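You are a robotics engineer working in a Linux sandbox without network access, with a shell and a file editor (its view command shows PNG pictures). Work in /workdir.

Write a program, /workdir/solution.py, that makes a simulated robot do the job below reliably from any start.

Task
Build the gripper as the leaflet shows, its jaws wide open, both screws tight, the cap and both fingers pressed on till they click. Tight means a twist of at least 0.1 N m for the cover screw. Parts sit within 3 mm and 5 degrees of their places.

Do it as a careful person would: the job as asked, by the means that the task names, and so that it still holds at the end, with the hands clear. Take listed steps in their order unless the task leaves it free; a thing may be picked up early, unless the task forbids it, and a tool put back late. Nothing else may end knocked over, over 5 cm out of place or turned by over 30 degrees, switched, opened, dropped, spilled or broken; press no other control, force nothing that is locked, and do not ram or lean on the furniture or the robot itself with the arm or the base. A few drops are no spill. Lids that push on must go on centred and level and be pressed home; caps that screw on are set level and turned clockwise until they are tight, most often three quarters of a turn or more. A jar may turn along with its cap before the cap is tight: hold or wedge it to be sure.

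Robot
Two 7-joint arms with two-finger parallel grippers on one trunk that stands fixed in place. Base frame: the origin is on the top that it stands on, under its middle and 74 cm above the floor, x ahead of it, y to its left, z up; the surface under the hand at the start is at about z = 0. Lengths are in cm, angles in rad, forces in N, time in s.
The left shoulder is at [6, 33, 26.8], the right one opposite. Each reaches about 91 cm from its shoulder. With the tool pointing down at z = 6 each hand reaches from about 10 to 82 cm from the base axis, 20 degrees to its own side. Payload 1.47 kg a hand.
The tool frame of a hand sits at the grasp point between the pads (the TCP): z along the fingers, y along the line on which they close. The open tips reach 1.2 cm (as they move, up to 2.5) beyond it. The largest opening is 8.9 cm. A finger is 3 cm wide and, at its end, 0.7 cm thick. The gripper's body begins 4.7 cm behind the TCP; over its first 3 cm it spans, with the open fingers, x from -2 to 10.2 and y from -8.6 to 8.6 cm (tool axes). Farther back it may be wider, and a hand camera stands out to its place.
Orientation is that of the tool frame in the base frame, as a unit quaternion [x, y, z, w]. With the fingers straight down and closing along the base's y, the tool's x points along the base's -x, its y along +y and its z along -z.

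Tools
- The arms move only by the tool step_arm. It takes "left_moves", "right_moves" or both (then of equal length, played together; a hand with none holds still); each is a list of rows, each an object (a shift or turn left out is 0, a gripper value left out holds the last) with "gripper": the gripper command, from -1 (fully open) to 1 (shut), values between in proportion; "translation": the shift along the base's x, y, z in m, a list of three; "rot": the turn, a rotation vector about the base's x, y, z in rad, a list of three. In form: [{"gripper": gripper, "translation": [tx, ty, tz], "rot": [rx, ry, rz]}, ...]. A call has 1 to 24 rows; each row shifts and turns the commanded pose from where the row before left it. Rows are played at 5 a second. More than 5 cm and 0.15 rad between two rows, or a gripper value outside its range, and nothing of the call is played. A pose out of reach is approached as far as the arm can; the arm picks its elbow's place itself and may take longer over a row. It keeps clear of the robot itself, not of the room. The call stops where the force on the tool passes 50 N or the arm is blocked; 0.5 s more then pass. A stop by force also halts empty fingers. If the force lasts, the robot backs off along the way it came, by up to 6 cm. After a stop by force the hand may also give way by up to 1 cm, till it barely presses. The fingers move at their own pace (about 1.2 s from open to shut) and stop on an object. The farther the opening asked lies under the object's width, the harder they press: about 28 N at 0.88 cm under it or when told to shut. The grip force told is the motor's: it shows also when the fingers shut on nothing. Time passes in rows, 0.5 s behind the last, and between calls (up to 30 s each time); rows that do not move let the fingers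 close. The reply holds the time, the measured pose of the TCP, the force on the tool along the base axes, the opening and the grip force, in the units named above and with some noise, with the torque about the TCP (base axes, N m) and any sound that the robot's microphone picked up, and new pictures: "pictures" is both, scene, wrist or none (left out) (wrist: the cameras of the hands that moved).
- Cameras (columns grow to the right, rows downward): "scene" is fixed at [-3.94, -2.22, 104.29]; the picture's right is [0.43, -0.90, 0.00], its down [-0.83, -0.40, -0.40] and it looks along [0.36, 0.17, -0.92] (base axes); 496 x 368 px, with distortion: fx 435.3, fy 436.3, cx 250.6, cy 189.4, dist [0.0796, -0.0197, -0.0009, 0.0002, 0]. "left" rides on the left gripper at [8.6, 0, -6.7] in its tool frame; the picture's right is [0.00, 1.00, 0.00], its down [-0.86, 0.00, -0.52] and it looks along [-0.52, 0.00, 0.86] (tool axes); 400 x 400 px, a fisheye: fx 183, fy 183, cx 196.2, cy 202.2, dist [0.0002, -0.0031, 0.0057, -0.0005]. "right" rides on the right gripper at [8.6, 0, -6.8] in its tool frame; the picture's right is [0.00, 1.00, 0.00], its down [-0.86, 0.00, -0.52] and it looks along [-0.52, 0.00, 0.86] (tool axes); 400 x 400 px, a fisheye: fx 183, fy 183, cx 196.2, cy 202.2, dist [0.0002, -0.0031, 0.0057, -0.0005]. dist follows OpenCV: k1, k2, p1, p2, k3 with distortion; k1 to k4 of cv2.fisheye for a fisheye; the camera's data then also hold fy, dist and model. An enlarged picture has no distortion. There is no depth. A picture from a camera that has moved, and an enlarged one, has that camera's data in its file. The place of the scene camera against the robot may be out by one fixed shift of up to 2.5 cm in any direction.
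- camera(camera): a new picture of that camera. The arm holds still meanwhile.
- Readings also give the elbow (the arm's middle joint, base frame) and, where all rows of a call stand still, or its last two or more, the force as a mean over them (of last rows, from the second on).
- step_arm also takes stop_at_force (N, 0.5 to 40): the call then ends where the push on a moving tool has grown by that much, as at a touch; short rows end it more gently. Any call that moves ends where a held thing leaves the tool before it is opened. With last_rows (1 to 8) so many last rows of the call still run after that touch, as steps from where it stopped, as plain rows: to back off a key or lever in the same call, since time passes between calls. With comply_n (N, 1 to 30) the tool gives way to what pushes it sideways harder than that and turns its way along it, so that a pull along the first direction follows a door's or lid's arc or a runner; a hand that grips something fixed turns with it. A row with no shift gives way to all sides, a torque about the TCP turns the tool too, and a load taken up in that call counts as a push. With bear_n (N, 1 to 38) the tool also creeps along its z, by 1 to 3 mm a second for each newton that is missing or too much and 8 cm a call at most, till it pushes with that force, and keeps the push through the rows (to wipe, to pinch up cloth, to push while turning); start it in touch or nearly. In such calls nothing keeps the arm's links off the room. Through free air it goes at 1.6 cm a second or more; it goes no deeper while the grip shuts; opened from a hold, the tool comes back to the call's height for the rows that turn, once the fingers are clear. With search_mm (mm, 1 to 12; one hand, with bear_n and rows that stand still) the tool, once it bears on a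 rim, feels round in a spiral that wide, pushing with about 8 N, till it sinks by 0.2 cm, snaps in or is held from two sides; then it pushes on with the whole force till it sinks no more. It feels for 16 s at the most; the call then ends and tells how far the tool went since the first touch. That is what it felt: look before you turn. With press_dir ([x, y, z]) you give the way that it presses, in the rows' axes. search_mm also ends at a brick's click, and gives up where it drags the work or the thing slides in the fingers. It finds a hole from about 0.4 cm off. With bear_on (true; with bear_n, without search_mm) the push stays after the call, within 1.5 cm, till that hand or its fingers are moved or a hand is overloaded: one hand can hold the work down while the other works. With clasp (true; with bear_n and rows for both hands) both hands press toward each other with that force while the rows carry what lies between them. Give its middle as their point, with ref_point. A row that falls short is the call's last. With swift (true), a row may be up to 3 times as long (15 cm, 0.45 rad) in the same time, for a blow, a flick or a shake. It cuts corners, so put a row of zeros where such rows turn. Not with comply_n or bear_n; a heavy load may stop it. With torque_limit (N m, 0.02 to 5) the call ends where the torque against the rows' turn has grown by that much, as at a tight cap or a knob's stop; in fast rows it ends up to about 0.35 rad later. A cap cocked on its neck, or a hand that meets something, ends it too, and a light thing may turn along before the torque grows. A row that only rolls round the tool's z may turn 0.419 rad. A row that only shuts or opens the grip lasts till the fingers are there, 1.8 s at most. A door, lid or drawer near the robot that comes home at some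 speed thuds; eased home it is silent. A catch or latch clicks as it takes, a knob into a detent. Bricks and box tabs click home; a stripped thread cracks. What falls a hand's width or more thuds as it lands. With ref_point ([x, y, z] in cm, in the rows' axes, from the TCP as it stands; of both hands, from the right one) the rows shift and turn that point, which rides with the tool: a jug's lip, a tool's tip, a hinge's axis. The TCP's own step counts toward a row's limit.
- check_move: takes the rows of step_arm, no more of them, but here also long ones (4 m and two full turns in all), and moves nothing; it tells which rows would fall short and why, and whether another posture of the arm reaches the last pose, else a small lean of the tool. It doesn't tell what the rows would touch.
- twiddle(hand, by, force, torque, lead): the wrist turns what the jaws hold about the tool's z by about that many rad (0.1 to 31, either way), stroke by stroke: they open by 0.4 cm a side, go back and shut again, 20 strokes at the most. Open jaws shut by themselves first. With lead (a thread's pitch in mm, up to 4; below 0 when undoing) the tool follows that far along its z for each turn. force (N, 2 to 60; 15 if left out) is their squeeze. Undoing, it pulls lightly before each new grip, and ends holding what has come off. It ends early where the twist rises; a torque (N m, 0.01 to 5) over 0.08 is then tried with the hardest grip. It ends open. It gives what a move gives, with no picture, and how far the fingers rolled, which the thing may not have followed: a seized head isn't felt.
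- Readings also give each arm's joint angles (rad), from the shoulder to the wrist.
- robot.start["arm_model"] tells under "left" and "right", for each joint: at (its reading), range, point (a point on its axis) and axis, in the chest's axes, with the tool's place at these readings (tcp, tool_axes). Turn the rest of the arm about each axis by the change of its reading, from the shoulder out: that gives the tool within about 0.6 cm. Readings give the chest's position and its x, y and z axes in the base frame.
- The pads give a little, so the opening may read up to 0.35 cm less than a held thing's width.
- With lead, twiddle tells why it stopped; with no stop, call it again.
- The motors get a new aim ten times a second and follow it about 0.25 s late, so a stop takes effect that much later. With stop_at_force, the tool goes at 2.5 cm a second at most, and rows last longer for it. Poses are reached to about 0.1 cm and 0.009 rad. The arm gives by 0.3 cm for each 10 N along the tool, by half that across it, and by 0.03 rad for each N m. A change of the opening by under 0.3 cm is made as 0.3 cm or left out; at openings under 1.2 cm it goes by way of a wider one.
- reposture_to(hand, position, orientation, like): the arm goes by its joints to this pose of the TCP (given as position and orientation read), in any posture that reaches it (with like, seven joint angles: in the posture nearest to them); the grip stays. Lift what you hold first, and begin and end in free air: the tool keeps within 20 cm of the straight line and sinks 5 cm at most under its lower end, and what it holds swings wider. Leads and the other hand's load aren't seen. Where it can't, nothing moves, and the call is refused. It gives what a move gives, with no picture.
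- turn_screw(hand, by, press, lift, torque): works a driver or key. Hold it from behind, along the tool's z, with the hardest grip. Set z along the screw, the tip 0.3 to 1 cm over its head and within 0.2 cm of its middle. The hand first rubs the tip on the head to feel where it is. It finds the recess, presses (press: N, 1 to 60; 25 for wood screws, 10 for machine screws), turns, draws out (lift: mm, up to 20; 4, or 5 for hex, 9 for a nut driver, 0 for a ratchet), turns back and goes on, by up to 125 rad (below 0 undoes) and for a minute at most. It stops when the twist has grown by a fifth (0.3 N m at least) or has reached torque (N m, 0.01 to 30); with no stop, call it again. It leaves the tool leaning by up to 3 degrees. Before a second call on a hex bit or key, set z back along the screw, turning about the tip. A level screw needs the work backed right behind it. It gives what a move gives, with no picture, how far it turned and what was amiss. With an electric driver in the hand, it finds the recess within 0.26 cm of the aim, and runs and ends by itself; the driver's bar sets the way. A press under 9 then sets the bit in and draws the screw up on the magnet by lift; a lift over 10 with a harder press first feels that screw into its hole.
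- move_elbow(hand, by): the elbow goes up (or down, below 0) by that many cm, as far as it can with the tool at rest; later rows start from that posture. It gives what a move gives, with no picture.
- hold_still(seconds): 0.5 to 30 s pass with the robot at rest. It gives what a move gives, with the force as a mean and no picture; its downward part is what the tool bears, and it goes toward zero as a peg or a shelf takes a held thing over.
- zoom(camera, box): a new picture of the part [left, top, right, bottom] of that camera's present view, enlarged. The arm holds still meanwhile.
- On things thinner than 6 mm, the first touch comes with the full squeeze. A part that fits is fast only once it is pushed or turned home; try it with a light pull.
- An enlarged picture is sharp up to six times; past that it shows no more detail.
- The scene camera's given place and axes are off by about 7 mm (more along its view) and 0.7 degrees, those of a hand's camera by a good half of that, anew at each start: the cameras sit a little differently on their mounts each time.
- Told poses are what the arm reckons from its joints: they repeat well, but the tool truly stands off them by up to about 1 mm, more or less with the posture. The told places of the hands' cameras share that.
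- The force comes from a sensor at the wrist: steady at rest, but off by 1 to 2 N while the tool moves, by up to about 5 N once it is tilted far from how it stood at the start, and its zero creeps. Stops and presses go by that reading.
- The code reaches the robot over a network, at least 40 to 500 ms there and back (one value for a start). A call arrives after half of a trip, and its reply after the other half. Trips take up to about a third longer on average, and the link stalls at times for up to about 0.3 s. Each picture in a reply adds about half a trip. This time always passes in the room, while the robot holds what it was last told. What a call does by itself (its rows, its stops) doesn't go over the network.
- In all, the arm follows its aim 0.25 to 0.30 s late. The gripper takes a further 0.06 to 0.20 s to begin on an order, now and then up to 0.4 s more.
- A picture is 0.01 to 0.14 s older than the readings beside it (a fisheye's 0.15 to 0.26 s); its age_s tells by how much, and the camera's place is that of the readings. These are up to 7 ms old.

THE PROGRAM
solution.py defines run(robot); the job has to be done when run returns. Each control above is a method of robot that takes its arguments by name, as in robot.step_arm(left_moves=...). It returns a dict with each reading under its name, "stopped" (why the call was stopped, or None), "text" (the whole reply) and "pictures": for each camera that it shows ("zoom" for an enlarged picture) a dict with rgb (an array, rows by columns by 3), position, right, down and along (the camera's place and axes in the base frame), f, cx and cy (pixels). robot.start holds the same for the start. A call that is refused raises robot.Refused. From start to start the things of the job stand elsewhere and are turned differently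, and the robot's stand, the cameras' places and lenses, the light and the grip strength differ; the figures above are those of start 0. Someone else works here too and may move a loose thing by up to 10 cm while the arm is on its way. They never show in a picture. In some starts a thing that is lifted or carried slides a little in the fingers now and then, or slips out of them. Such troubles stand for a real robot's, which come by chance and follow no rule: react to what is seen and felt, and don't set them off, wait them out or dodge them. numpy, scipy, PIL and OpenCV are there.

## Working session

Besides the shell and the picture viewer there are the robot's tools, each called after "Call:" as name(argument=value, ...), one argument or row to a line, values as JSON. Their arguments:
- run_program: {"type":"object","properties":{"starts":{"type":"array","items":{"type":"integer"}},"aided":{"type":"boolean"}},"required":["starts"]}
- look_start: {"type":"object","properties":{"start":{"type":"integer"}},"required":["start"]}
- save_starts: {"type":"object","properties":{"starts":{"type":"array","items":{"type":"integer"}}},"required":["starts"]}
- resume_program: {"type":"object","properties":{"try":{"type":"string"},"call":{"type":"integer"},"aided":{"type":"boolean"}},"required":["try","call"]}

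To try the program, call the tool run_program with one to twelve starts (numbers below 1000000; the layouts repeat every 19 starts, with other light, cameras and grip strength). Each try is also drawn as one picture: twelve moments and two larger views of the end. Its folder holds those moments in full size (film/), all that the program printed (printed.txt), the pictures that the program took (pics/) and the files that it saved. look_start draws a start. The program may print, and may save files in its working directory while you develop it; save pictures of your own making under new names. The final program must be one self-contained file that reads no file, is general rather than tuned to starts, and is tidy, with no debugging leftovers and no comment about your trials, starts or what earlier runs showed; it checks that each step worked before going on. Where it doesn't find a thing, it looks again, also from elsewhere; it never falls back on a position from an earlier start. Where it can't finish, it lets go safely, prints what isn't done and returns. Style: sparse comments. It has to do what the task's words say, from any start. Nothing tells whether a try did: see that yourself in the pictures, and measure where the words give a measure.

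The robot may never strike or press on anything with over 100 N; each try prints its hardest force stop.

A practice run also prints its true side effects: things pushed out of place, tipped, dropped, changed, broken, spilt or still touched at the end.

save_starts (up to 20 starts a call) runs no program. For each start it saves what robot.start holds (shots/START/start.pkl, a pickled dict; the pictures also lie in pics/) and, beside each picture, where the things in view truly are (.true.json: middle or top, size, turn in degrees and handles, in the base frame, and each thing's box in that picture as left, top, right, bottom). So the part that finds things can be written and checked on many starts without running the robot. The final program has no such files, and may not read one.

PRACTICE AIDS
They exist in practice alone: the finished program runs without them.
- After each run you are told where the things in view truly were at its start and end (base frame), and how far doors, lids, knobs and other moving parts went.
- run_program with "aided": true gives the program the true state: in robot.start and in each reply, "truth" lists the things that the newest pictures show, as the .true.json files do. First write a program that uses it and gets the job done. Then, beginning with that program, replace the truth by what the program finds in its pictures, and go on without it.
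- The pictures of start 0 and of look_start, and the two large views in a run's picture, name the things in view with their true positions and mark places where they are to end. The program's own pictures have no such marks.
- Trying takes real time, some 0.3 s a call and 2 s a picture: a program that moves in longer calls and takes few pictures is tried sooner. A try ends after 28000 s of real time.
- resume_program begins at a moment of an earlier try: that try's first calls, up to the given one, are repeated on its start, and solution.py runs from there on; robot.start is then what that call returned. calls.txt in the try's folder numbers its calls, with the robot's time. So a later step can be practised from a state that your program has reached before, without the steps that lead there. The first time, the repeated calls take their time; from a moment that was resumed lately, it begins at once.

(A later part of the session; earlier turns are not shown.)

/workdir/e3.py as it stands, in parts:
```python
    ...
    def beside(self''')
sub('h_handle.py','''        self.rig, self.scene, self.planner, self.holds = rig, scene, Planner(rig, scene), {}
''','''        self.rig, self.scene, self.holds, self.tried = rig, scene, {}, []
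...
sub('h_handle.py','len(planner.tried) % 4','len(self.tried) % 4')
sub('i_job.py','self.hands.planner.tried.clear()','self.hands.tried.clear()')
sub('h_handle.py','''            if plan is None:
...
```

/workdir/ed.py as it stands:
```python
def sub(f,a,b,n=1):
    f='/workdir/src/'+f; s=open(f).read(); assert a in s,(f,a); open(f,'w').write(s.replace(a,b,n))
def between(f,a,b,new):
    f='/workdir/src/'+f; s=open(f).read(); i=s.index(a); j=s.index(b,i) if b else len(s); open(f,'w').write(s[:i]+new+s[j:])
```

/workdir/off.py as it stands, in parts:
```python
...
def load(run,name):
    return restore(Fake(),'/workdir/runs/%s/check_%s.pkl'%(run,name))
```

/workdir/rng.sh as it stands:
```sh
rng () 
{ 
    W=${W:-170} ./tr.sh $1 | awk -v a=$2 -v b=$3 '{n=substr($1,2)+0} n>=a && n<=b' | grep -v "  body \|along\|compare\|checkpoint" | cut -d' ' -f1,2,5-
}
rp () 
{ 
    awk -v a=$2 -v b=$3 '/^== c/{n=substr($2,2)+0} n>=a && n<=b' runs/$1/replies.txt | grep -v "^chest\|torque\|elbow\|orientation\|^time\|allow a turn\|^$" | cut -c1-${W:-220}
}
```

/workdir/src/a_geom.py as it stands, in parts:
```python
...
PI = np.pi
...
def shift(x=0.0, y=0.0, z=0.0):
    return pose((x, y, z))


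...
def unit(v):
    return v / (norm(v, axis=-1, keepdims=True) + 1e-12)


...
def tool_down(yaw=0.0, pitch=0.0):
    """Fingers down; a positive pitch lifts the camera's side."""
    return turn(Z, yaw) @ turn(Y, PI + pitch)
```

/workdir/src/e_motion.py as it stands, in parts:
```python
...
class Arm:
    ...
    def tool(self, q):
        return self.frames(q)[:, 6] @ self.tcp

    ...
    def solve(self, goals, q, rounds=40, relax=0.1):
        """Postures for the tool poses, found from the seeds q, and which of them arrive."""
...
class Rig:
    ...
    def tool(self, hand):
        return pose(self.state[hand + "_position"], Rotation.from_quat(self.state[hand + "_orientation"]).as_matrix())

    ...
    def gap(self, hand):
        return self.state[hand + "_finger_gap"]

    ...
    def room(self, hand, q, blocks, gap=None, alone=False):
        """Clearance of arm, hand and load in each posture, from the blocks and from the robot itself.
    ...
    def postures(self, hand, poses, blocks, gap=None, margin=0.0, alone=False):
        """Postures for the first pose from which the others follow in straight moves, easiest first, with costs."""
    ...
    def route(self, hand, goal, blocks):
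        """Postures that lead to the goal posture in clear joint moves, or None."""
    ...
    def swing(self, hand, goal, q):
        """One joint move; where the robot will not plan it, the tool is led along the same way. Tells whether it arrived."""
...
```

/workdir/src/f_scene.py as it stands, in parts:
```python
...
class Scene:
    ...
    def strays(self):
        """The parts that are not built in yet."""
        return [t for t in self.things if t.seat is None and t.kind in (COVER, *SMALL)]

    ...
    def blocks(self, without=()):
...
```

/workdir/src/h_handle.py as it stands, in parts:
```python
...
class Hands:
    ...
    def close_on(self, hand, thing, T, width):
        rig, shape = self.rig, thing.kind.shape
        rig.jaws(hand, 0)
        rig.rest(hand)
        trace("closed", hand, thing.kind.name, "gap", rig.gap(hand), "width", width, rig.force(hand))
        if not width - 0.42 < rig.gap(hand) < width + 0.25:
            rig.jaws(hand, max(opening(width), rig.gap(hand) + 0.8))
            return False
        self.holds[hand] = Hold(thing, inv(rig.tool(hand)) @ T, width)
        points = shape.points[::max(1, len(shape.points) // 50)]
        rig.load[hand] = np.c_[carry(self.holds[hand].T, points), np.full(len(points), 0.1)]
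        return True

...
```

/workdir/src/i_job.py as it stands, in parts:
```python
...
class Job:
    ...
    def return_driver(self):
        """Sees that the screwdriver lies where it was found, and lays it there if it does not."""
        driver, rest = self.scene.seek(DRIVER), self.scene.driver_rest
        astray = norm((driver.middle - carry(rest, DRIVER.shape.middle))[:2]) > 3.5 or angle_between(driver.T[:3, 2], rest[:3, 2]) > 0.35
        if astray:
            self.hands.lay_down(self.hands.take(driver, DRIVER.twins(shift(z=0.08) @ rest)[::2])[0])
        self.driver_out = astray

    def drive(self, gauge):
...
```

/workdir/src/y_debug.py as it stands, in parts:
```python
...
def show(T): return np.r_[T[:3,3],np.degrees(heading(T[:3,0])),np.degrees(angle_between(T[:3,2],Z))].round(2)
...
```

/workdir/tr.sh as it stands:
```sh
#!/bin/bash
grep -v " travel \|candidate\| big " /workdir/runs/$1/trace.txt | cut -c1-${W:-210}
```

```bash
cd /workdir; cat src/e_motion.py; cat xi.py; cat res.sh; cat build.sh; cat src/y_debug.py
```

```text
# ---------------------------------------------------------------- kinematics and clearance

WIDEST = 8.9
NO_LOAD = np.zeros((0, 4))


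def tip_reach(gap):
    """How far the fingertips stand out beyond the TCP."""
    return np.sqrt(25 - (gap - 2.1) ** 2 / 4) - 2.48


def jaw_balls(gap):
    """The two jaws as balls (x, y, z, radius) in the tool frame."""
    tip, half, balls = tip_reach(gap), gap / 2, []
    for s in (-1, 1):
        balls += [(x, s * (half + 0.33), tip - z, 0.33)
                  for x in (-1.2, -0.6, 0, 0.6, 1.2) for z in (0.33, 0.9, 1.6, 2.5, 3.5)]
        balls += [(x, s * (half + y), tip - 0.1, 0.1) for x in (-1.42, 1.42) for y in (0.1, 0.55)]
        balls += [(x, s * (half + 0.9), tip - z, 0.32) for x in (-0.45, 0.45) for z in (1.15, 2, 3)]
        balls += [(x, s * (half + 0.8), tip - z, 0.8) for x in (-0.6, 0.6) for z in (4.6, 5.8)]
        balls += [(0, s * (half + 2.3), tip - 5.8, 1.0), (0, s * (4.2 + 0.39 * gap), tip - 6.8, 1.1)]
    return np.array(balls)


PALM_BALLS = np.array(
    [(0, y, -6.7, 2.1) for y in (-3.3, 0, 3.3)] + [(0, y, -9.7, 3.0) for y in (-2.4, 2.4)]
    + [(8.5, 0, -7.5, 2.0), (5.5, 0, -9.5, 1.2), (-4.2, 0, -8.5, 2.0), (-4.2, 0, -10.8, 2.0)]
    + [(0, 0, -z, 4.5) for z in (13.5, 17, 21, 25)])


def hand_balls(gap):
    return np.vstack([jaw_balls(gap), PALM_BALLS])


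def hand_screens(tool, gap):
    return [(PALM, tool)] + [(JAW, tool @ turn(Z, a) @ shift(0, gap / 2, tip_reach(gap))) for a in (0, PI)]


def hand_blocks(tool, gap):
    found = blocks_of([prism(rect(-6.3, 10.6, -2.5, 2.5), -13, -5.3), rod(4.6, -30, -11)], tool)
    return found + [b for shape, T in hand_screens(tool, gap) for b in blocks_of(shape.solids, T)]


def placed(poses, balls):
    """The balls at each of the poses."""
    centres = balls[:, :3] @ poses[:, :3, :3].transpose(0, 2, 1) + poses[:, None, :3, 3]
    return np.concatenate([centres, np.broadcast_to(balls[:, 3:], centres.shape[:2] + (1,))], 2)


def dots(points, radius=0.0):
    """Each point as a set of one ball."""
    return np.c_[points, np.full(len(points), radius)][:, None]


def block(x0, x1, y0, y1, z0, z1):
    low, high = np.array([x0, y0, z0], float), np.array([x1, y1, z1], float)
    return pose((low + high) / 2), (high - low) / 2, False


def blocks_of(solids, T):
    """Solids as obstacles: pose, half sizes, whether round."""
    blocks = []
    for s in solids:
        if not s["cut"]:
            low, high = np.r_[s["outline"].min(0), s["z"][0]], np.r_[s["outline"].max(0), s["z"][1]]
            blocks.append((T @ pose((low + high) / 2), (high - low) / 2, "r" in s))
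    return blocks


def distances(balls, blocks):
    """For each set of balls, its least distance from the blocks (4 cm at most)."""
    least = np.full(len(balls), 4.0)
    low = (balls[..., :3] - balls[..., 3:]).reshape(-1, 3).min(0) - 4
    high = (balls[..., :3] + balls[..., 3:]).reshape(-1, 3).max(0) + 4
    for T, half, is_round in blocks:
        extent = np.abs(T[:3, :3]) @ half
        if (T[:3, 3] + extent < low).any() or (T[:3, 3] - extent > high).any():
            continue
        p = np.abs((balls[..., :3] - T[:3, 3]) @ T[:3, :3])
        d = np.stack([np.hypot(p[..., 0], p[..., 1]) - half[0], p[..., 2] - half[2]], -1) if is_round else p - half
        distance = np.sqrt((np.maximum(d, 0) ** 2).sum(-1)) + np.minimum(d.max(-1), 0)
        least = np.minimum(least, (distance - balls[..., 3]).min(-1))
    return least


def clearance(balls, blocks):
    """The same, with the table as a further block."""
    return np.minimum((balls[..., 2] - balls[..., 3]).min(-1), distances(balls, blocks))


class Arm:
    def __init__(self, model, chest):
        self.zero, self.limits = np.array(model["at"]), np.array(model["range"]) + (0.05, -0.05)
        self.points, self.axes = np.array(model["point"]) + chest, unit(np.array(model["axis"]))
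        self.tcp = pose(np.add(model["tcp"], chest), Rotation.from_matrix(np.transpose(model["tool_axes"])).as_matrix())
        self.foot, self.roll_sense = self.points[0] * (1, 1, 0), np.sign(self.axes[6] @ self.tcp[:3, 2])
        shoulder, top, elbow, wrist = self.points[[0, 2, 3, 4]]
        bend = wrist + self.axes[4] * ((elbow - wrist) @ self.axes[4])
        self.link_balls = {
            2: [(*c, 7.5) for c in np.linspace(shoulder, top, 5)[2:]] + [(*(elbow + k * self.axes[3]), 6) for k in (-5, 5)],
            4: [(*c, 5.5) for c in np.linspace(bend, wrist, 7)] + [(*(wrist + k * self.axes[5]), 5) for k in (-4.5, 4.5)]}

    def frames(self, q):
        """For each posture, how each link has moved from the model's posture."""
        angles = np.atleast_2d(q) - self.zero
        steps = np.tile(np.eye(4), angles.shape + (1, 1))
        steps[..., :3, :3] = Rotation.from_rotvec((angles[..., None] * self.axes).reshape(-1, 3)).as_matrix().reshape(-1, 7, 3, 3)
        steps[..., :3, 3] = self.points - np.einsum("njab,jb->nja", steps[..., :3, :3], self.points)
        for j in range(1, 7):
            steps[:, j] = steps[:, j - 1] @ steps[:, j]
        return steps

    def tool(self, q):
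        return self.frames(q)[:, 6] @ self.tcp

    def balls(self, q):
        frames = self.frames(q)
        return np.concatenate([placed(frames[:, j], np.array(b)) for j, b in self.link_balls.items()], 1)

    def solve(self, goals, q, rounds=40, relax=0.1):
        """Postures for the tool poses, found from the seeds q, and which of them arrive."""
        q = np.array(q, float)
        for k in range(rounds + 1):
            frames = self.frames(q)
            T = frames[:, 6] @ self.tcp
            error = np.c_[(goals[..., :3, 3] - T[:, :3, 3]) / 30,
                          Rotation.from_matrix(goals[..., :3, :3] @ T[:, :3, :3].transpose(0, 2, 1)).as_rotvec()]
            if k == rounds:
                return q, norm(error, axis=1) < 0.003
            axes = np.einsum("njab,jb->nja", frames[..., :3, :3], self.axes)
            points = np.einsum("njab,jb->nja", frames[..., :3, :3], self.points) + frames[..., :3, 3]
            J = np.concatenate([np.cross(axes, T[:, None, :3, 3] - points) / 30, axes], 2).transpose(0, 2, 1)
            ease = -relax * self.strain(q, slope=True).clip(-2, 2) * (k < rounds - 8)
            wanted = error - np.einsum("nij,nj->ni", J, ease)
            pull = np.linalg.solve(J @ J.transpose(0, 2, 1) + 0.002 * np.eye(6), wanted[..., None])[..., 0]
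            step = ease + np.einsum("nij,ni->nj", J, pull)
            q = (q + step / np.maximum(1, np.abs(step).max(1, keepdims=True) / 0.5)).clip(*self.limits.T)

    def strain(self, q, slope=False):
        """How awkward a posture is: a twisted upper arm, joints near their stops."""
        over = q - q.clip(self.limits[:, 0] + 0.35, self.limits[:, 1] - 0.35)
        twist = np.array([0, 0, 0.5, 0, 0.05, 0, 0])
        return 2 * twist * q + 12 * over if slope else (twist * q ** 2 + 6 * over ** 2).sum(-1)

    def stretch(self, tools):
        """Roughly how far the wrist would be outside its easy reach."""
        out = norm(tools[..., :3, 3] - 24.7 * tools[..., :3, 2] - self.points[0], axis=-1)
        return np.maximum(0, np.maximum(out - 66, 25 - out))

    def seeds(self, goal, now):
        swing = heading(goal[:3, 3] - self.foot) * self.axes[0, 2]
        rough = [(swing, 0, 0, 2.0, a, b, c) for a, b in ((0, 1.2), (-1.5, 1.2), (1.5, 1.2), (0, -0.6), (-2.6, 0.8), (2.6, 0.8))
                 for c in (-2.1, 0, 2.1)]
        return np.vstack([now, rough]).clip(*self.limits.T)


COLUMN = Shape([rod(6.4, 0, 1.3), rod(4.9, 1.3, 15), rod(6.8, 15, 34)], 5, 0.2)
STAND = Shape([rod(5.6, 0, 10), prism(rect(-9, 6.5, -3.2, 3.2), 9, 13), rod(3.5, 13, 100, (-2, 0))], 5, 0.2)
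ROBOT = [(COLUMN, shift(6, -33)), (COLUMN, shift(6, 33)), (STAND, np.eye(4))]
COLUMNS = [b for shape, T in ROBOT[:2] for b in blocks_of(shape.solids, T)]
TRUNK = blocks_of(STAND.solids, np.eye(4))


class Rig:
    """The robot, with the aims last given to it."""

    def __init__(self, robot):
        self.robot, self.state = robot, dict(robot.start)
        chest = np.array(self.state["chest position"])
        self.arms = {h: Arm(robot.start["arm_model"][h], chest) for h in HANDS}
        self.aim = {h: self.tool(h) for h in HANDS}
        self.mount = {h: np.eye(4) for h in HANDS}
        self.lens = {h: inv(self.tool(h)) @ View(robot.start["pictures"][h], self.mount[h]).told for h in HANDS}
        self.load, self.parked = {h: NO_LOAD for h in HANDS}, {h: self.joints(h) for h in HANDS}
        self.random, self.heard, self.barred = np.random.default_rng(0), "", []

    def call(self, name, **arguments):
        try:
            reply = getattr(self.robot, name)(**arguments)
        except self.robot.Refused as refusal:
            raise Refusal(refusal) from None
        self.state.update(reply)
        self.heard += reply.get("heard") or ""
        called(name, arguments, reply)
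        if "left the tool" in (reply["stopped"] or ""):
            self.aim = {h: self.tool(h) for h in HANDS}
            raise Failed("a thing left the jaws")
        return reply

    def tool(self, hand):
        return pose(self.state[hand + "_position"], Rotation.from_quat(self.state[hand + "_orientation"]).as_matrix())

    def joints(self, hand):
        return np.array(self.state[hand + "_joint angles"])

    def gap(self, hand):
        return self.state[hand + "_finger_gap"]

    def force(self, hand):
        return np.array(self.state[hand + "_wrist_force"])

    def eye(self, hand):
        """The camera's pose in the tool frame."""
        return self.lens[hand] @ self.mount[hand]

    # ---- straight moves

    def line(self, hand, goal, step=4.0, **options):
        """Moves straight to the goal in rows of 'step' cm; returns why it stopped, if it did."""
        start = self.aim[hand]
        whole = gap_between(start, goal)
        n = int(max(1, np.ceil(norm(whole[:3]) / step), np.ceil(norm(whole[3:]) / np.clip(0.1 * step, 0.02, 0.13))))
        marks = np.round(np.outer(np.arange(n + 1) / n, whole * (0.01, 0.01, 0.01, 1, 1, 1)), 4)
        rows = [{"translation": d[:3].tolist(), "rot": d[3:].tolist()} for d in np.round(np.diff(marks, axis=0), 4)]
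        for k in range(0, n, 24):
            stopped = self.call("step_arm", **{hand + "_moves": rows[k:k + 24]}, **options)["stopped"]
            if stopped:
                self.aim[hand] = self.tool(hand)
                if "row's line" in stopped:
                    way = unit(whole[:3])
                    self.aim[hand][:3, 3] = start[:3, 3] + way * ((self.tool(hand) - start)[:3, 3] @ way)
                    self.aim[hand][:3, :3] = (start if norm(whole[3:]) < 0.01 else self.tool(hand))[:3, :3]
                return stopped
        self.aim[hand] = nudged(start, marks[-1] * (100, 100, 100, 1, 1, 1))
        short = gap_between(self.tool(hand), self.aim[hand])
        if norm(short[:3]) > 1.0 or norm(short[3:]) > 0.08:
            self.aim[hand] = self.tool(hand)
            return "fell short"
        return None

    def feel_in(self, hand, force):
        """Bears down and feels round for the way in."""
        reply = self.call("step_arm", **{hand + "_moves": [{}] * 3}, bear_n=force, search_mm=2, press_dir=[0, 0, -1])
        self.aim[hand] = self.tool(hand)
        return reply

    def twist(self, hand, point, angle, press, torque):
        """Turns clockwise about the vertical through the point while bearing down; tells whether the torque ended it."""
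        before = self.tool(hand)
        reply = self.call("step_arm", **{hand + "_moves": [{"rot": [0, 0, -angle / 24]}] * 24}, bear_n=press, press_dir=[0, 0, -1],
                          torque_limit=torque, ref_point=(point - self.tool(hand)[:3, 3]).tolist())
        trace("  twist", wrap(heading(before[:3, 0]) - heading(self.tool(hand)[:3, 0])), "dz", (self.tool(hand) - before)[2, 3], self.force(hand), np.array(self.state[hand + "_torque"]), "q7", self.joints(hand)[6], self.gap(hand))
        self.aim[hand] = self.tool(hand)
        return "torque" in (reply["stopped"] or "")

    def jaws(self, hand, gap):
        """Opens or shuts to this gap; 0 is the hardest grip."""
        self.call("step_arm", **{hand + "_moves": [{"gripper": float(np.clip(1 - 2 * gap / WIDEST, -1, 1))}]})

    def rest(self, hand, rows=2):
        """Waits, and takes the pose reached for the aim; after a press the two may have drifted apart."""
        self.call("step_arm", **{hand + "_moves": [{}] * rows})
        self.aim[hand] = self.tool(hand)

    # ---- planned moves

    def room(self, hand, q, blocks, gap=None, alone=False):
        """Clearance of arm, hand and load in each posture, from the blocks and from the robot itself.

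        With 'alone', the other arm is taken to be parked."""
        arm, second = self.arms[hand], other(hand)
        own = np.vstack([hand_balls(self.gap(hand) if gap is None else gap), self.load[hand]])
        hands, links = placed(arm.tool(q), own), arm.balls(q)
        least = np.minimum(clearance(hands, blocks + COLUMNS + TRUNK), clearance(links, blocks + TRUNK))
        least = np.minimum(least, clearance(links[:, 7:], COLUMNS))
        stout = hands[:, own[:, 3] > 0.9]
        theirs = self.arms[second].balls(self.parked[second] if alone else self.joints(second))
        theirs[:, :5, 3] += 3
        theirs[:, 0] = *self.arms[second].points[0], 15   # the robot keeps this far from a shoulder
        if not alone:
            theirs = np.concatenate([theirs, placed(self.tool(second)[None], np.vstack([PALM_BALLS, self.load[second]]))], 1)
        for a, b in ((stout, links[:, :5]), (np.concatenate([stout, links], 1), theirs)):
            apart = norm(a[:, :, None, :3] - b[:, None, :, :3], axis=-1) - a[:, :, None, 3] - b[:, None, :, 3]
            least = np.minimum(least, apart.min((1, 2)))
        return least

    def postures(self, hand, poses, blocks, gap=None, margin=0.0, alone=False):
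        """Postures for the first pose from which the others follow in straight moves, easiest first, with costs."""
        arm, now = self.arms[hand], self.joints(hand)
        q, good = arm.solve(poses[0], arm.seeds(poses[0], now))
        q = q[good]
        if not len(q):
            return []
        q = q[np.unique(np.round(q / 0.4), axis=0, return_index=True)[1]]
        good, cost, after = self.room(hand, q, blocks, gap, alone) > margin, arm.strain(q), q
        for T in poses[1:]:
            before = after
            after, arrives = arm.solve(T, before, 12)
            good &= arrives & (np.abs(after - before).max(1) < 1.2) & (self.room(hand, after, [], gap, alone) > -0.5)
            good &= clearance(arm.balls(after), blocks) > 0
            cost = np.maximum(cost, arm.strain(after))
        cost = cost + 0.12 * norm(q - now, axis=1) + 0.6 * (np.abs(after[:, 5]) < 0.2)
        for barred in [p for h, p in self.barred if h == hand]:
            good &= np.abs(q - barred).max(1) > 0.3
        return [(cost[i], q[i]) for i in np.argsort(cost) if good[i]]

    def route(self, hand, goal, blocks):
        """Postures that lead to the goal posture in clear joint moves, or None."""
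        arm, start = self.arms[hand], self.joints(hand)
        ends = self.room(hand, np.array([start, goal]), blocks)

        def clear(a, b, margin):
            q = np.linspace(a, b, 4 + int(np.abs(b - a).max() / 0.05))
            at = arm.tool(q)[:, :3, 3]
            needed = np.minimum(margin, np.min([min(e, 0.8 * e) - 0.1 + 0.08 * margin * norm(at - arm.tool(p)[0, :3, 3], axis=1)
                                                for e, p in zip(ends, (start, goal))], axis=0))
            return (self.room(hand, q, blocks) > needed).all()

        def withdrawn(q):
            T = arm.tool(q)[0]
            inward = unit((arm.foot - T[:3, 3]) * (1, 1, 0))
            ways = [rise * (Z + k * inward) for k in (0, 0.5, -1) for rise in (5, 10, 16, 22)]
            ways += [10 * (np.cos(a) * X + np.sin(a) * Y + 0.3 * Z) for a in np.arange(6) * PI / 3]
            return arm.solve(np.array([shift(*way) @ T for way in ways]), [q] * len(ways), 12)[0]

        if clear(start, goal, 2.5):
            return [goal]
        for margin in (2.5, 1.2):
            outs = [q for q in withdrawn(start) if clear(start, q, margin)] + [start]
            ins = [q for q in withdrawn(goal) if clear(q, goal, margin)] + [goal]
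            for attempt in range(60):
                path = [outs[attempt % len(outs)], ins[attempt % len(ins)]]
                if attempt >= 12:
                    path.insert(1, (np.mean(path, 0) + self.random.normal(0, 0.1 + 0.012 * attempt, 7)).clip(*arm.limits.T))
                if all(clear(a, b, margin) for a, b in zip(path, path[1:])):
                    return [q for q in path if q is not start and q is not goal] + [goal]
        return None

    def swing(self, hand, goal, q):
        """One joint move; where the robot will not plan it, the tool is led along the same way. Tells whether it arrived."""
        try:
            stopped = self.call("reposture_to", hand=hand, position=goal[:3, 3].tolist(), like=q.tolist(),
                                orientation=Rotation.from_matrix(goal[:3, :3]).as_quat().tolist())["stopped"]
            self.aim[hand] = self.tool(hand) if stopped else goal.copy()
            return not stopped
        except Refusal:
            start = self.joints(hand)
            way = [self.aim[hand], *self.arms[hand].tool(np.linspace(start, q, 3 + int(np.abs(q - start).max() / 0.3))[1:-1]), goal]
            for behind, ahead in zip(way, way[1:]):
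                if self.line(hand, ahead, 3.0):
                    trace("refused", hand, q, "stuck", self.joints(hand) - q)
                    self.line(hand, behind, 3.0)
                    return False
            trace("refused", hand, q, "glided", self.joints(hand) - q)
            return np.abs(self.joints(hand) - q).max() < 0.7

    def travel(self, hand, goal, q, blocks):
        """Goes through free air to the goal pose, in posture q. Tells whether it arrived."""
        arm, path = self.arms[hand], self.route(hand, q, blocks)
        if path is None:
            return False
        stops = [p for a, b in zip([self.joints(hand)] + path, path) for p in np.linspace(a, b, 2 + int(np.abs(b - a).max() / 1.3))[1:]]
        if all(self.swing(hand, arm.tool(p)[0], p) for p in stops[:-1]) and self.swing(hand, goal, q):
            return True
        self.barred.append((hand, q))
        return False

    def reach(self, hand, poses, blocks, gap=None):
        """Travels to the first pose, in a posture fit for the others."""
        return any(self.travel(hand, poses[0], q, blocks) for _, q in self.postures(hand, poses, blocks, gap)[:4])

    # ---- pictures

    def snap(self, hand, point, half):
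        """An enlarged picture from the hand's camera, of what lies within 'half' cm of the point."""
        fisheye = self.robot.start["pictures"][hand]
        p = carry(inv(self.tool(hand) @ self.eye(hand)), point)
        centre = np.array([fisheye["cx"], fisheye["cy"]]) + fisheye["f"] * unit(p[:2]) * angle_between(p, Z)
        size = np.clip(fisheye["f"] * np.arctan(half / norm(p)), 33, 110)
        centre = centre.clip(size, np.array(fisheye["rgb"].shape[1::-1]) - size)
        box = np.round(np.r_[centre - size, centre + size]).astype(int).tolist()
        view = View(self.call("zoom", camera=hand, box=box)["pictures"]["zoom"], self.mount[hand])
        view.screens = ROBOT + [screen for h in HANDS for screen in hand_screens(self.tool(h), self.gap(h))]
        keep(view, self, hand)
        return view

    def viewpoint(self, hand, point, distance, yaw, lean, above=0.14):
        """The tool pose whose camera sees the point, clear of the jaws, leaning so far from the vertical."""
        eye = self.eye(hand)
        sight = eye[:3, :3] @ turn(X, above)[:3, 2]
        T = tool_down(yaw, angle_between(sight, Z) - lean)
        return pose(point - carry(T, eye[:3, 3] + sight * distance), T[:3, :3])


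_dropped, _rnd = set(), np.random.default_rng()
def _drop(job, hand, tool):
    rig, hands = job.rig, job.hands
    hands.go(hand, [shift(*_rnd.uniform((-2.5, -2.5, 0), (2.5, 2.5, 3))) @ tool], job.scene.blocks())
    trace("INJECT", hands.holds[hand].thing.kind.name, show(hands.where(hand)))
    rig.jaws(hand, hands.holds[hand].width + 1); rig.rest(hand); rig.jaws(hand, 0); hands.check(hand)
_insert, _drive = Job.insert, Job.drive
def _ins(self, gauge, step, seat):
    if step.kind not in _dropped:
        _dropped.add(step.kind)
        _drop(self, gauge.hand, backed(self.hands.tool_for(gauge.hand, gauge.host.T @ seat), Z, step.entry + 5))
    return _insert(self, gauge, step, seat)
Job.insert = _ins
#!/bin/bash
# res.sh RUN checkpoint [python statement] : builds a solution.py that resumes there (env INJ = kinds not to drop)
cd /workdir
cat > xr.py <<F
def run(robot):
    job = restore(robot, "/workdir/runs/$1/check_$2.pkl")
    try:
        ${3:-job.work()}
    except Failed as e:
        trace("FAILED", e); print(e)
    job.withdraw(); checkpoint(job, "end"); print(job.undone())
F
if [ -n "$INJ" ]; then cat xi.py >> xr.py; echo "_dropped.update([$INJ])" >> xr.py; fi
./build.sh xr.py; grep "checkpoint $2" runs/$1/trace.txt | tail -1
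#!/bin/bash
# build.sh [extra test file]
cd /workdir; cat src/*.py $1 > solution.py; python3 -m py_compile solution.py


# DEBUG-BEGIN
import os as _os, pickle as _pickle, time as _time
_COUNT = [0, 0, 0.0]
np.set_printoptions(precision=2, suppress=True, linewidth=200)
def trace(*a):
    with open("trace.txt", "a") as f:
        print("c%d v%d t%.0f cpu%.0f" % (_COUNT[1], _COUNT[0], _COUNT[2], _time.process_time()), *[("%.2f" % x if isinstance(x, float) else x) for x in a], file=f)
def called(name, arguments, reply):
    _COUNT[1] += 1; _COUNT[2] = reply.get("time", _COUNT[2])
    with open("replies.txt", "a") as f:
        print("== c%d" % _COUNT[1], name, {k: (v if "moves" not in k else "%d x %s" % (len(v), v[0])) for k, v in arguments.items()}, file=f)
        print(reply["text"] if name != "zoom" else "", file=f)
    extra = {k: v for k, v in reply.items() if not k.startswith(("left", "right", "chest", "text", "time", "pictures", "stopped (")) and v is not None and name != "zoom"}
    if extra: trace("  reply", name, str({k: v for k, v in extra.items() if not k.startswith("stopped in")}).replace("the force on the tool changed by as much as was asked; the commanded pose now lies on the row's line, as far along as the tool got", "touch"))
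def keep(view, rig, hand):
    _COUNT[0] += 1
    view.number = _COUNT[0]
    _os.makedirs("views", exist_ok=True)
    cv2.imwrite("views/%03d.jpg" % _COUNT[0], view.rgb[..., ::-1], [cv2.IMWRITE_JPEG_QUALITY, 97])
    _pickle.dump(dict(f=view.f, centre=view.centre, told=view.told, mount=view.mount.copy(), tools=[(rig.tool(h), rig.gap(h)) for h in HANDS], hand=hand), open("views/%03d.pkl" % _COUNT[0], "wb"))
def show(T): return np.r_[T[:3,3],np.degrees(heading(T[:3,0])),np.degrees(angle_between(T[:3,2],Z))].round(2)
def show6(d): return (d * (1, 1, 1, 57.3, 57.3, 57.3)).round(2)
def _kinds(): return {k.name: k for k in globals().values() if isinstance(k, Kind)}
def sketch(views, models, name):
    names = {id(s): n for n, k in _kinds().items() for s in (k.shape, k.held)}
    with open("fits.pkl", "ab") as f:
        _pickle.dump(dict(name=name, views=[(v.number, v.drift) for v in views], models=[[(names[id(s)], T) for s, T in m.placed()] for m in models]), f)
def checkpoint(job, name):
    name = "%s_%d" % (name.replace(" ", "_"), _COUNT[1])
    trace("checkpoint", name)
    sc, rig = job.scene, job.rig
    start = dict(rig.robot.start)
    _pickle.dump(dict(count=list(_COUNT), start=start, mount=rig.mount, parked=rig.parked, aim=rig.aim, hints=sc.hints, astray=sc.body_astray, rest=sc.driver_rest, lost=sc.lost, duds=sc.duds, state={k: v for k, v in rig.state.items() if k != "pictures"},
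                      things=[(t.kind.name, {k: v for k, v in vars(t).items() if k not in ("kind", "host")}) for t in sc.things],
                      extra={k: v for k, v in vars(job).items() if k not in ("rig", "scene", "hands")}), open("check_%s.pkl" % name.replace(" ", "_"), "wb"))
class _Resumed:
    def __init__(self, robot, start): self._robot, self.start = robot, start
    def __getattr__(self, name): return getattr(self._robot, name)
def restore(robot, path):
    d = _pickle.load(open(path, "rb"))
    job = Job(_Resumed(robot, d["start"]))
    rig, sc = job.rig, job.scene
    rig.state.update(d["state"])
    _COUNT[:] = d["count"]
    for h in HANDS: rig.mount[h][:] = d["mount"][h]
    rig.aim, sc.hints, sc.duds = d["aim"], d["hints"], d["duds"]
    rig.parked = d.get("parked", {h: np.array([s * 0.9, -0.45, 0, 1.6, 0, 1.1, 0]) for h, s in zip(HANDS, (1, -1))})
    for n, v in d["things"]:
        t = Thing(_kinds()[n], None); vars(t).update(v); sc.things.append(t)
    vars(job).update(d["extra"]); sc.body_astray = d.get("astray", False)
    sc.driver_rest = d["rest"] if "rest" in d else sc.one(DRIVER).T
    sc.lost = [p[1] if len(p) == 2 else p for p in d.get("lost", [])]; sc.surveyed = True
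    return job
# DEBUG-END
```

```bash
cd /workdir; python3 - <<'E'
from ed import *
sub('h_handle.py', "if not width - 0.42 < rig.gap(hand) < width + 0.25:", "if not min(width - 0.42, 0.8 * width) < rig.gap(hand) < width + 0.25:")
E
INJ="SLIDE,PINION" ./res.sh 029_start39 pinion_259
```

```text
c259 v85 t415 cpu189 checkpoint pinion_259
```

Call:
resume_program(
  try="029_start39",
  call=259,
)

```text
start 39: the program crashed; ended at 2728 s after 1261 calls; force stops 0; side effects: none; picture: runs/031_start39/film.png
truly, at the start (base frame, cm): gripper body middle [31.6, 7.5, 4.4], turned -85.0 degrees; toothed slide middle [27.5, 38.6, 2.6], turned -88.0 degrees; red finger pad middle [36.6, 23.5, 2.5], turned -124.0 degrees; toothed slide middle [47.2, -2.7, 1.7], turned -74.0 degrees; red finger pad middle [23.7, -2.7, 1.6], turned -38.0 degrees; brass pinion middle [43.2, 11.0, 1.3], turned -114.0 degrees; blue slotted cover middle [35.3, -18.5, 1.3], turned -90.0 degrees; flanged bush middle [23.6, -7.8, 0.8], turned 146.0 degrees; gripper finger middle [21.6, 42.3, 1.9], turned 150.0 degrees; gripper finger middle [31.5, 45.1, 1.9], turned 115.0 degrees; yellow shaft cap middle [21.4, -24.0, 0.7], turned 131.0 degrees; cover screw middle [37.4, -2.4, 0.4], turned 179.0 degrees; cover screw middle [22.2, 3.3, 0.4], turned 138.0 degrees; jaw board middle [34.7, 33.4, 0.5], turned -88.0 degrees; cross screwdriver middle [44.3, -21.5, 2.4], turned -90.0 degrees; cover board middle [36.8, -21.5, 0.9], turned -90.0 degrees
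truly, at the end (base frame, cm): gripper body middle [31.7, 7.6, 4.4], turned -85.0 degrees; toothed slide middle [31.5, 9.4, 6.7], turned -85.0 degrees; red finger pad middle [31.9, 4.4, 10.9], turned 95.0 degrees; toothed slide middle [31.8, 5.8, 6.7], turned 95.0 degrees; red finger pad middle [-0.3, -21.3, 0.9], turned 157.0 degrees; brass pinion middle [31.7, 7.6, 6.3], turned -85.0 degrees; blue slotted cover middle [31.7, 7.6, 6.5], turned 95.0 degrees; flanged bush middle [31.7, 7.6, 6.9], turned 29.0 degrees; gripper finger middle [32.0, 3.2, 9.3], turned 95.0 degrees; gripper finger middle [31.3, 11.9, 9.3], turned -86.0 degrees; yellow shaft cap middle [31.7, 7.6, 8.5], turned -133.0 degrees; cover screw middle [32.2, 1.6, 6.5], turned -53.0 degrees; cover screw middle [31.2, 13.6, 6.5], turned 74.0 degrees; cover board middle [36.8, -21.5, 0.9], turned -90.0 degrees
While putting a pinion in: no way to take the pinion as it lay.
While putting a cover in: a thing left the jaws.
While putting a screw in: a thing left the jaws.
While putting a screw in: no way to take the screw as it lay.
While putting a bush in: a thing left the jaws.
While putting a bush in: the bush had to be laid down first.
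While putting a cap in: a thing left the jaws.
While putting a finger in: a thing left the jaws.
While putting a finger in: the finger had to be laid down first.
While putting a pad in: a thing left the jaws.
While putting a pad in: no clear way.
While putting a pad in: no clear way.
While putting a pad in: no clear way.
While putting a pad in: no clear way.
While putting a pad in: no clear way.
While putting a pad in: no clear way.
While putting a pad in: no clear way.
While putting a pad in: no clear way.
While putting a pad in: no clear way.
While putting a pad in: no clear way.
While putting a pad in: no clear way.
While putting a pad in: no clear way.
putting a pad in does not succeed
While withdrawing: no clear way
While withdrawing: no clear way
Traceback (most recent call last):
  File "solution.py", line 2457, in run
    job.withdraw(); checkpoint(job, "end"); print(job.undone())
                                                  ~~~~~~~~~~^^
  File "solution.py", line 2375, in undone
    + ["screwdriver not seen back in its place"] * self.driver_out + ["jaws not seen to be wide open"] * (not self.checked))
      ~~~~~~~~~~~~~~~~~~~~~~~~~~~~~~~~~~~~~~~~~~~^~~~~~~~~~~~~~~~~
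TypeError: can't multiply sequence by non-int of type 'numpy.bool'
```

```bash
cd /workdir; python3 - <<'E'
from ed import *
sub('i_job.py', "        self.driver_out = astray\n", "        self.driver_out = bool(astray)\n")
E
grep -n "INJECT pad" runs/031_start39/trace.txt; awk '/INJECT pad/{f=1} f' runs/031_start39/trace.txt | cut -c1-210 | head -90
```

```text
459:c1304 v328 t2335 cpu233 INJECT pad [30.33  6.06 17.8  95.03  0.17]
c1304 v328 t2335 cpu233 INJECT pad [30.33  6.06 17.8  95.03  0.17]
c1308 v328 t2341 cpu233 RETRY a thing left the jaws
c1308 v328 t2341 cpu233 checkpoint pad_1308
c1327 v334 t2372 cpu255 on the assembly pad [  34.09    2.7    10.26 -103.36   73.38] 0.22 75.11 0.00
c1336 v337 t2406 cpu256 identify pad 0.88/36.1 0.88/36.1 0.19/-9.6 0.23/-4.9 0.20/-7.3 0.29/-2.9
c1336 v337 t2406 cpu256 inspect left pad 3 [  36.68   23.45    0.98 -124.24    0.3 ] True [  36.68   23.44    0.98 -124.23    0.18] low 0.97 0.88 0.92
c1336 v337 t2406 cpu259 pick left pad cost 0.80 grasp [  0.38   0.     3.72 180.   180.  ] tool [ 36.46  23.12   4.69  55.77 179.82]
c1339 v338 t2413 cpu259 last look [ 0.02  0.01  0.01 -0.03  0.04  0.16] 0.89 22.91
c1341 v338 t2417 cpu259 down [ 0.01  0.01  0.   -0.09  0.17 -0.23] [ 0.   0.5 -1.2]
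c1343 v338 t2420 cpu259 closed left pad gap 2.21 width 2.20 [ 0.   0.5 -0.9]
c1350 v339 t2429 cpu259 held 1 [ 0.22  0.07 -0.03 -0.15 -1.16 -0.2 ] 0.80 19.01 1
c1351 v340 t2429 cpu259   body [ 0.02  0.02  0.12  0.28 -0.31 -0.16] 0.83 0.83 drift [ 0. -0. -0.]
c1351 v340 t2429 cpu259 compare [-0.03  0.01  0.05  0.15  0.41 -0.35] 0.84 0.84 18.91
c1351 v340 t2429 cpu259   jaw [-0.05  0.01  0.    0.02  0.03  0.11] 0.86 28.41
c1355 v342 t2434 cpu260   body [ 0.01  0.02  0.13  0.32 -0.3   0.13] 0.84 0.83 drift [-0.12 -0.27  0.01]
c1355 v342 t2434 cpu260   along [14.64 14.64 14.66  6.47  3.1   3.96  1.24]
c1355 v342 t2434 cpu260 compare [ 0.   -0.   -0.   -0.02 -0.02  0.1 ] 0.82 0.80 29.91
c1355 v342 t2434 cpu260   jaw [-0.01  0.01  0.01  0.09  0.02 -0.05] 0.83 68.61
c1358 v344 t2437 cpu261   body [-0.02  0.01  0.14  0.3  -0.23  0.04] 0.83 0.82 drift [-0.12 -0.26  0.04]
c1358 v344 t2437 cpu261 compare [-0.02 -0.02 -0.01  0.09 -0.02  0.06] 0.80 0.79 30.21
c1358 v344 t2437 cpu261   jaw [-0.    0.    0.    0.06 -0.03 -0.07] 0.82 64.51
c1360 v344 t2441 cpu261   reply step_arm {'stopped': "stopped in row 6 (left hand): touch"}
c1360 v344 t2441 cpu261   descent left 2.09 [-0.06  0.03 -2.09  0.17  0.12  0.06] [ 0.   0.6 -1.3]
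c1361 v344 t2459 cpu261   reply step_arm {'the left tool went since the first touch': [-0.11, 0.09, 0.0]}
c1361 v344 t2459 cpu261   felt left -0.03 [ 0.08 -0.04  0.03  0.56  0.22  0.87] [ 0.6 -1.6  4.4]
c1366 v346 t2464 cpu261   body [ 0.    0.02  0.1   0.41 -0.43  0.06] 0.81 0.80 drift [-0.2  -0.21 -0.05]
c1366 v346 t2464 cpu261 verify pad [ 0.06  0.04 -0.05  0.26  2.56 -0.08] 0.87 0.82 body [31.62  7.49  0.1  94.97  0.59]
c1367 v346 t2467 cpu261 checkpoint pad_1367
c1379 v349 t2482 cpu266 identify pad 0.08/-1000.0 0.05/-1000.0 0.14/-1000.0 0.15/-1000.0 0.21/-1000.0 0.17/-1000.0 0.11/-1000.0
c1379 v349 t2482 cpu266 inspect left pad 3 [23.73 19.68  0.75  0.5   9.34] False [23.73 19.68  0.75  0.5   9.34] low 0.55 0.08 0.00
c1397 v352 t2512 cpu270 identify pad 0.03/-1000.0 0.04/-1000.0 0.04/-1000.0 0.03/-1000.0 0.03/-1000.0 0.04/-1000.0 0.04/-1000.0
c1397 v352 t2512 cpu270 inspect right pad 3 [20.36 -0.55  0.05 -3.52  8.27] False [20.36 -0.55  0.05 -3.52  8.27] low -0.06 0.03 0.00
c1415 v355 t2542 cpu274 identify pad 0.02/-1000.0 0.05/-1000.0 0.13/-1000.0 0.12/-1000.0 0.13/-1000.0 0.14/-1000.0 0.12/-1000.0
c1415 v355 t2542 cpu274 inspect left pad 3 [22.97  1.24  0.25  2.3   8.34] False [22.97  1.24  0.25  2.3   8.34] low 0.07 0.04 0.00
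c1431 v358 t2570 cpu277 identify pad 0.05/-1000.0 0.05/-1000.0 0.05/-1000.0 0.04/-1000.0 0.05/-1000.0 0.04/-1000.0 0.05/-1000.0
c1431 v358 t2570 cpu277 inspect right pad 3 [24.58 -0.46 -0.33 -3.35  4.75] False [24.58 -0.46 -0.33 -3.35  4.75] low -0.43 0.05 0.00
c1467 v382 t2599 cpu279 candidate pad [ -0.34 -21.85   0.63] 0.70
c1474 v382 t2609 cpu280 refused right [ 0.46 -1.18 -0.84  1.55  0.44  2.12  0.66] glided [-0.4   0.52 -0.31 -0.08  0.33  0.34 -0.48]
c1483 v385 t2622 cpu282 identify pad 0.36/2.6 0.21/-6.5 0.36/2.3 0.44/6.2 0.79/27.2 0.34/0.5 0.79/27.0
c1483 v385 t2622 cpu282 inspect right pad 3 [  0.32 -20.45   0.85 155.88  90.52] False [  0.32 -20.45   0.85 155.88  90.52] low -0.05 0.79 0.97
c1483 v385 t2622 cpu294 pick right pad cost 5.52 grasp [  2.24  -1.1    1.55 -90.    90.  ] tool [ -1.31 -21.43   3.09 -25.18 128.48]
c1491 v385 t2650 cpu294 refused right [ 2.03  0.6   0.54  2.35  2.76 -1.24  0.24] glided [ 0.03 -0.01 -0.03  0.    0.01  0.01 -0.01]
c1492 v386 t2650 cpu294 last look [-0.05  0.04  0.   -0.05  0.   -0.1 ] 0.86 19.01
c1494 v386 t2654 cpu294 down [ 0.02 -0.    0.01  0.11 -0.09 -0.22] [-0.3  0.7 -0.8]
c1496 v386 t2657 cpu294 closed right pad gap 3.07 width 3.10 [-0.1  0.7  0. ]
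c1498 v386 t2659 cpu297 RETRY no clear way
c1499 v386 t2664 cpu299 RETRY no clear way
c1500 v386 t2669 cpu302 RETRY no clear way
c1501 v386 t2674 cpu304 RETRY no clear way
c1502 v386 t2678 cpu306 RETRY no clear way
c1503 v386 t2683 cpu309 RETRY no clear way
c1504 v386 t2687 cpu311 RETRY no clear way
c1505 v386 t2692 cpu313 RETRY no clear way
c1506 v386 t2696 cpu315 RETRY no clear way
c1507 v386 t2700 cpu317 RETRY no clear way
c1508 v386 t2705 cpu319 RETRY no clear way
c1509 v386 t2709 cpu321 RETRY no clear way
c1509 v386 t2709 cpu321 FAILED putting a pad in does not succeed
c1512 v386 t2724 cpu325   reply step_arm {'stopped': "stopped in row 17 (right hand): touch"}
c1515 v386 t2728 cpu337 NO POSE right 9 8
c1515 v386 t2728 cpu337 checkpoint end_1515
```

```bash
cd /workdir; cat off.py; ls runs/031_start39/*.pkl | tail -5; . ./rng.sh; rp 031_start39 1484 1498 | grep -E "^==|right_joint" | cut -c1-260
```

```text
from dev import *
class Fake:
    class Refused(Exception): pass
    def __init__(s): s.start=None
def load(run,name):
    return restore(Fake(),'/workdir/runs/%s/check_%s.pkl'%(run,name))
runs/031_start39/check_screw_446.pkl
runs/031_start39/check_screw_489.pkl
runs/031_start39/check_screw_536.pkl
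runs/031_start39/check_tightening_589.pkl
runs/031_start39/fits.pkl
== c1484 step_arm {'right_moves': "1 x {'gripper': 0.0561797752808989}"}
right_joint angles: [2.546, -0.859, 0.066, 2.967, -0.141, 1.335, -0.503]
right_joint angles: [2.386, -0.134, 0.093, 1.805, -0.211, 1.745, -0.672]
right_joint angles: [2.335, 0.147, 0.246, 1.881, 0.799, 0.674, -0.333]
right_joint angles: [2.271, 0.421, 0.405, 1.967, 1.803, -0.384, 0.014]
right_joint angles: [2.147, 0.709, 0.63, 2.037, 2.843, -1.452, 0.321]
== c1489 step_arm {'right_moves': "2 x {'translation': [0.0162, 0.0014, -0.0059], 'rot': [0.0041, 0.0014, 0.0017]}"}
right_joint angles: [2.096, 0.679, 0.614, 2.142, 2.806, -1.384, 0.307]
== c1490 step_arm {'right_moves': "2 x {'translation': [0.0167, 0.0001, -0.005], 'rot': [-0.0005, -0.0011, -0.0004]}"}
right_joint angles: [2.046, 0.648, 0.602, 2.246, 2.773, -1.314, 0.291]
== c1491 step_arm {'right_moves': "2 x {'translation': [0.017, -0.0016, -0.004], 'rot': [-0.0035, -0.0003, -0.0013]}"}
right_joint angles: [2.058, 0.593, 0.511, 2.351, 2.768, -1.23, 0.227]
== c1492 zoom {'camera': 'right', 'box': [162, 230, 228, 296]}
== c1493 step_arm {'right_moves': "4 x {'translation': [-0.0001, 0.0002, -0.0095], 'rot': [-0.0002, 0.0, -0.0004]}"}
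right_joint angles: [2.121, 0.707, 0.438, 2.307, 2.737, -1.157, 0.255]
== c1494 step_arm {'right_moves': "11 x {'translation': [0.0, 0.0, -0.002], 'rot': [0.0, 0.0, 0.0]}", 'stop_at_force': 5}
right_joint angles: [2.164, 0.77, 0.387, 2.279, 2.724, -1.114, 0.258]
== c1495 step_arm {'right_moves': "1 x {'gripper': 1.0}"}
right_joint angles: [2.164, 0.77, 0.389, 2.279, 2.724, -1.114, 0.26]
== c1496 step_arm {'right_moves': '2 x {}'}
right_joint angles: [2.164, 0.77, 0.389, 2.279, 2.724, -1.114, 0.26]
== c1497 step_arm {'right_moves': "2 x {'translation': [0.0, 0.0, 0.0029], 'rot': [-0.0009, 0.0008, 0.0019]}"}
right_joint angles: [2.162, 0.752, 0.398, 2.288, 2.726, -1.122, 0.255]
== c1498 step_arm {'right_moves': "4 x {'translation': [0.0, 0.0, 0.0135], 'rot': [0.0, 0.0, 0.0]}"}
right_joint angles: [2.098, 0.586, 0.463, 2.34, 2.786, -1.225, 0.188]
```

```bash
cd /workdir; ./build.sh; cat > t23.py <<'E'
from off import *
import time
job=load('031_start39','end_1515'); rig,sc=job.rig,job.scene
arm=rig.arms['right']
q0=np.array([2.098,0.586,0.463,2.34,2.786,-1.225,0.188])
T=arm.tool(q0)[0]
rig.state['right_joint angles']=q0; rig.state['right_position']=T[:3,3]; rig.state['right_orientation']=Rotation.from_matrix(T[:3,:3]).as_quat(); rig.state['right_finger_gap']=3.07
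for t in sc.strays(): print(t.kind.name,t.middle); sc.things.remove(t)
rig.load['right']=np.array([[x,y,z,0.1] for x in (-1.1,1.1) for y in (-1.5,1.5) for z in (1,3)])
bl=sc.blocks()
print('room',rig.room('right',q0[None],bl), show(T))
for goal in (shift(30,-5,15)@tool_down(PI), shift(30,-5,15)@tool_down(PI/2,0.8)):
  for c,q in rig.postures('right',[goal],bl)[:4]:
    t=time.time(); p=rig.route('right',q,bl); print(q, None if p is None else len(p), time.time()-t)
    print('   ',rig.room('right',np.linspace(q0,q,15),bl))
E
python3 t23.py
```

```text
pad [ -0.472 -21.828   0.897]
room [3.471] [ -1.43 -21.37   9.09 -24.38 128.48]
[ 0.821 -0.229  0.04   2.524  0.012  0.847  0.852] None 1.4159207344055176
    [ 3.471  2.425 -1.982 -4.549 -6.948 -5.451 -7.985 -5.393 -1.424  1.531  4.     4.     4.     2.481  4.   ]
[ 0.58  -0.238  0.278  2.523  0.086  0.85   0.794] 3 0.6639463901519775
    [ 3.471  2.571 -1.77  -4.346 -6.885 -5.225 -8.058 -5.236 -1.28   1.838  4.     4.     4.     2.39   4.   ]
[ 0.121 -0.305  0.728  2.517  0.264  0.873  0.654] None 1.390566110610962
    [ 3.471  2.839 -1.591 -4.62  -6.783 -5.432 -8.147 -4.941 -1.058  2.312  4.     4.     4.     2.199  4.   ]
[ 0.349  0.295  0.619  1.965  2.932 -0.944 -2.07 ] None 0.9125981330871582
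    [ 3.471  2.915  1.005 -1.019 -3.617 -6.835 -7.234 -3.475  0.049  3.174  4.     4.     4.     4.     4.   ]
[ 1.239  0.334 -0.165  1.925 -0.303  1.611  2.737] None 1.7597367763519287
    [ 3.471  0.868 -4.362 -4.96  -5.974 -3.776 -6.815 -7.667 -4.695 -3.69  -3.403 -1.216  2.462  1.213  3.445]
```

```bash
cd /workdir; python3 - <<'E'
from ed import *
s=open('src/e_motion.py').read()
a=s.index("        def clear(a, b, margin):"); b=s.index("    def swing(self, hand, goal, q):")
new='''        def advance(a, b, margin):
            q = np.linspace(a, b, 4 + int(np.abs(b - a).max() / 0.05))
            at = arm.tool(q)[:, :3, 3]
            needed = np.minimum(margin, np.min([min(e, 0.8 * e) - 0.1 + 0.08 * margin * norm(at - arm.tool(p)[0, :3, 3], axis=1)
                                                for e, p in zip(ends, (start, goal))], axis=0))
            clear = self.room(hand, q, blocks) > needed
            return b if clear.all() else q[max(0, clear.argmin() - 3)]

        def withdrawn(q):
            T = arm.tool(q)[0]
            inward = unit((arm.foot - T[:3, 3]) * (1, 1, 0))
            ways = [rise * (Z + k * inward) for k in (0, 0.5, -1) for rise in (5, 10, 16, 22)]
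            ways += [10 * (np.cos(a) * X + np.sin(a) * Y + 0.3 * Z) for a in np.arange(6) * PI / 3]
            return arm.solve(np.array([shift(*way) @ T for way in ways]), [q] * len(ways), 12)[0]

        def shortened(path, margin):
            if len(path) == 1:
                return []
            far = next((i for i in range(len(path) - 1, 1, -1) if advance(path[0], path[i], margin) is path[i]), 1)
            return [path[far]] + shortened(path[far:], margin)

        if advance(start, goal, 2.5) is goal:
            return [goal]
        for margin, attempts in ((2.5, 70), (1.2, 250)):
            trees = [[[end, q] for q in withdrawn(end) if advance(end, q, margin) is q] + [[end]] for end in (start, goal)]
            for attempt in range(attempts):
                branches = [tree[attempt % len(tree)] for tree in trees]
                meeting = branches[1][-1]
                if attempt >= 12:
                    meeting = self.random.normal((branches[0][-1] + meeting) / 2, min(0.1 + 0.012 * attempt, 1)).clip(*arm.limits.T)
                    branches = [min(tree, key=lambda branch: norm((branch[-1] - meeting)[:6])) for tree in trees]
                for tree, branch in zip(trees, branches):
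                    tree.append(branch + [advance(branch[-1], meeting, margin)])
                if all(tree[-1][-1] is meeting for tree in trees):
                    return shortened(trees[0][-1] + trees[1][-1][-2::-1], margin)
        return None

'''
open('src/e_motion.py','w').write(s[:a]+new+s[b:])
E
./build.sh; python3 t23.py | grep -v "^    "
```

```text
pad [ -0.472 -21.828   0.897]
room [3.471] [ -1.43 -21.37   9.09 -24.38 128.48]
[ 0.821 -0.229  0.04   2.524  0.012  0.847  0.852] 3 2.3243157863616943
[ 0.58  -0.238  0.278  2.523  0.086  0.85   0.794] 3 1.0042030811309814
[ 0.121 -0.305  0.728  2.517  0.264  0.873  0.654] 3 1.0937623977661133
[ 0.349  0.295  0.619  1.965  2.932 -0.944 -2.07 ] 3 0.7578599452972412
[ 1.239  0.334 -0.165  1.925 -0.303  1.611  2.737] 6 1.5721397399902344
```

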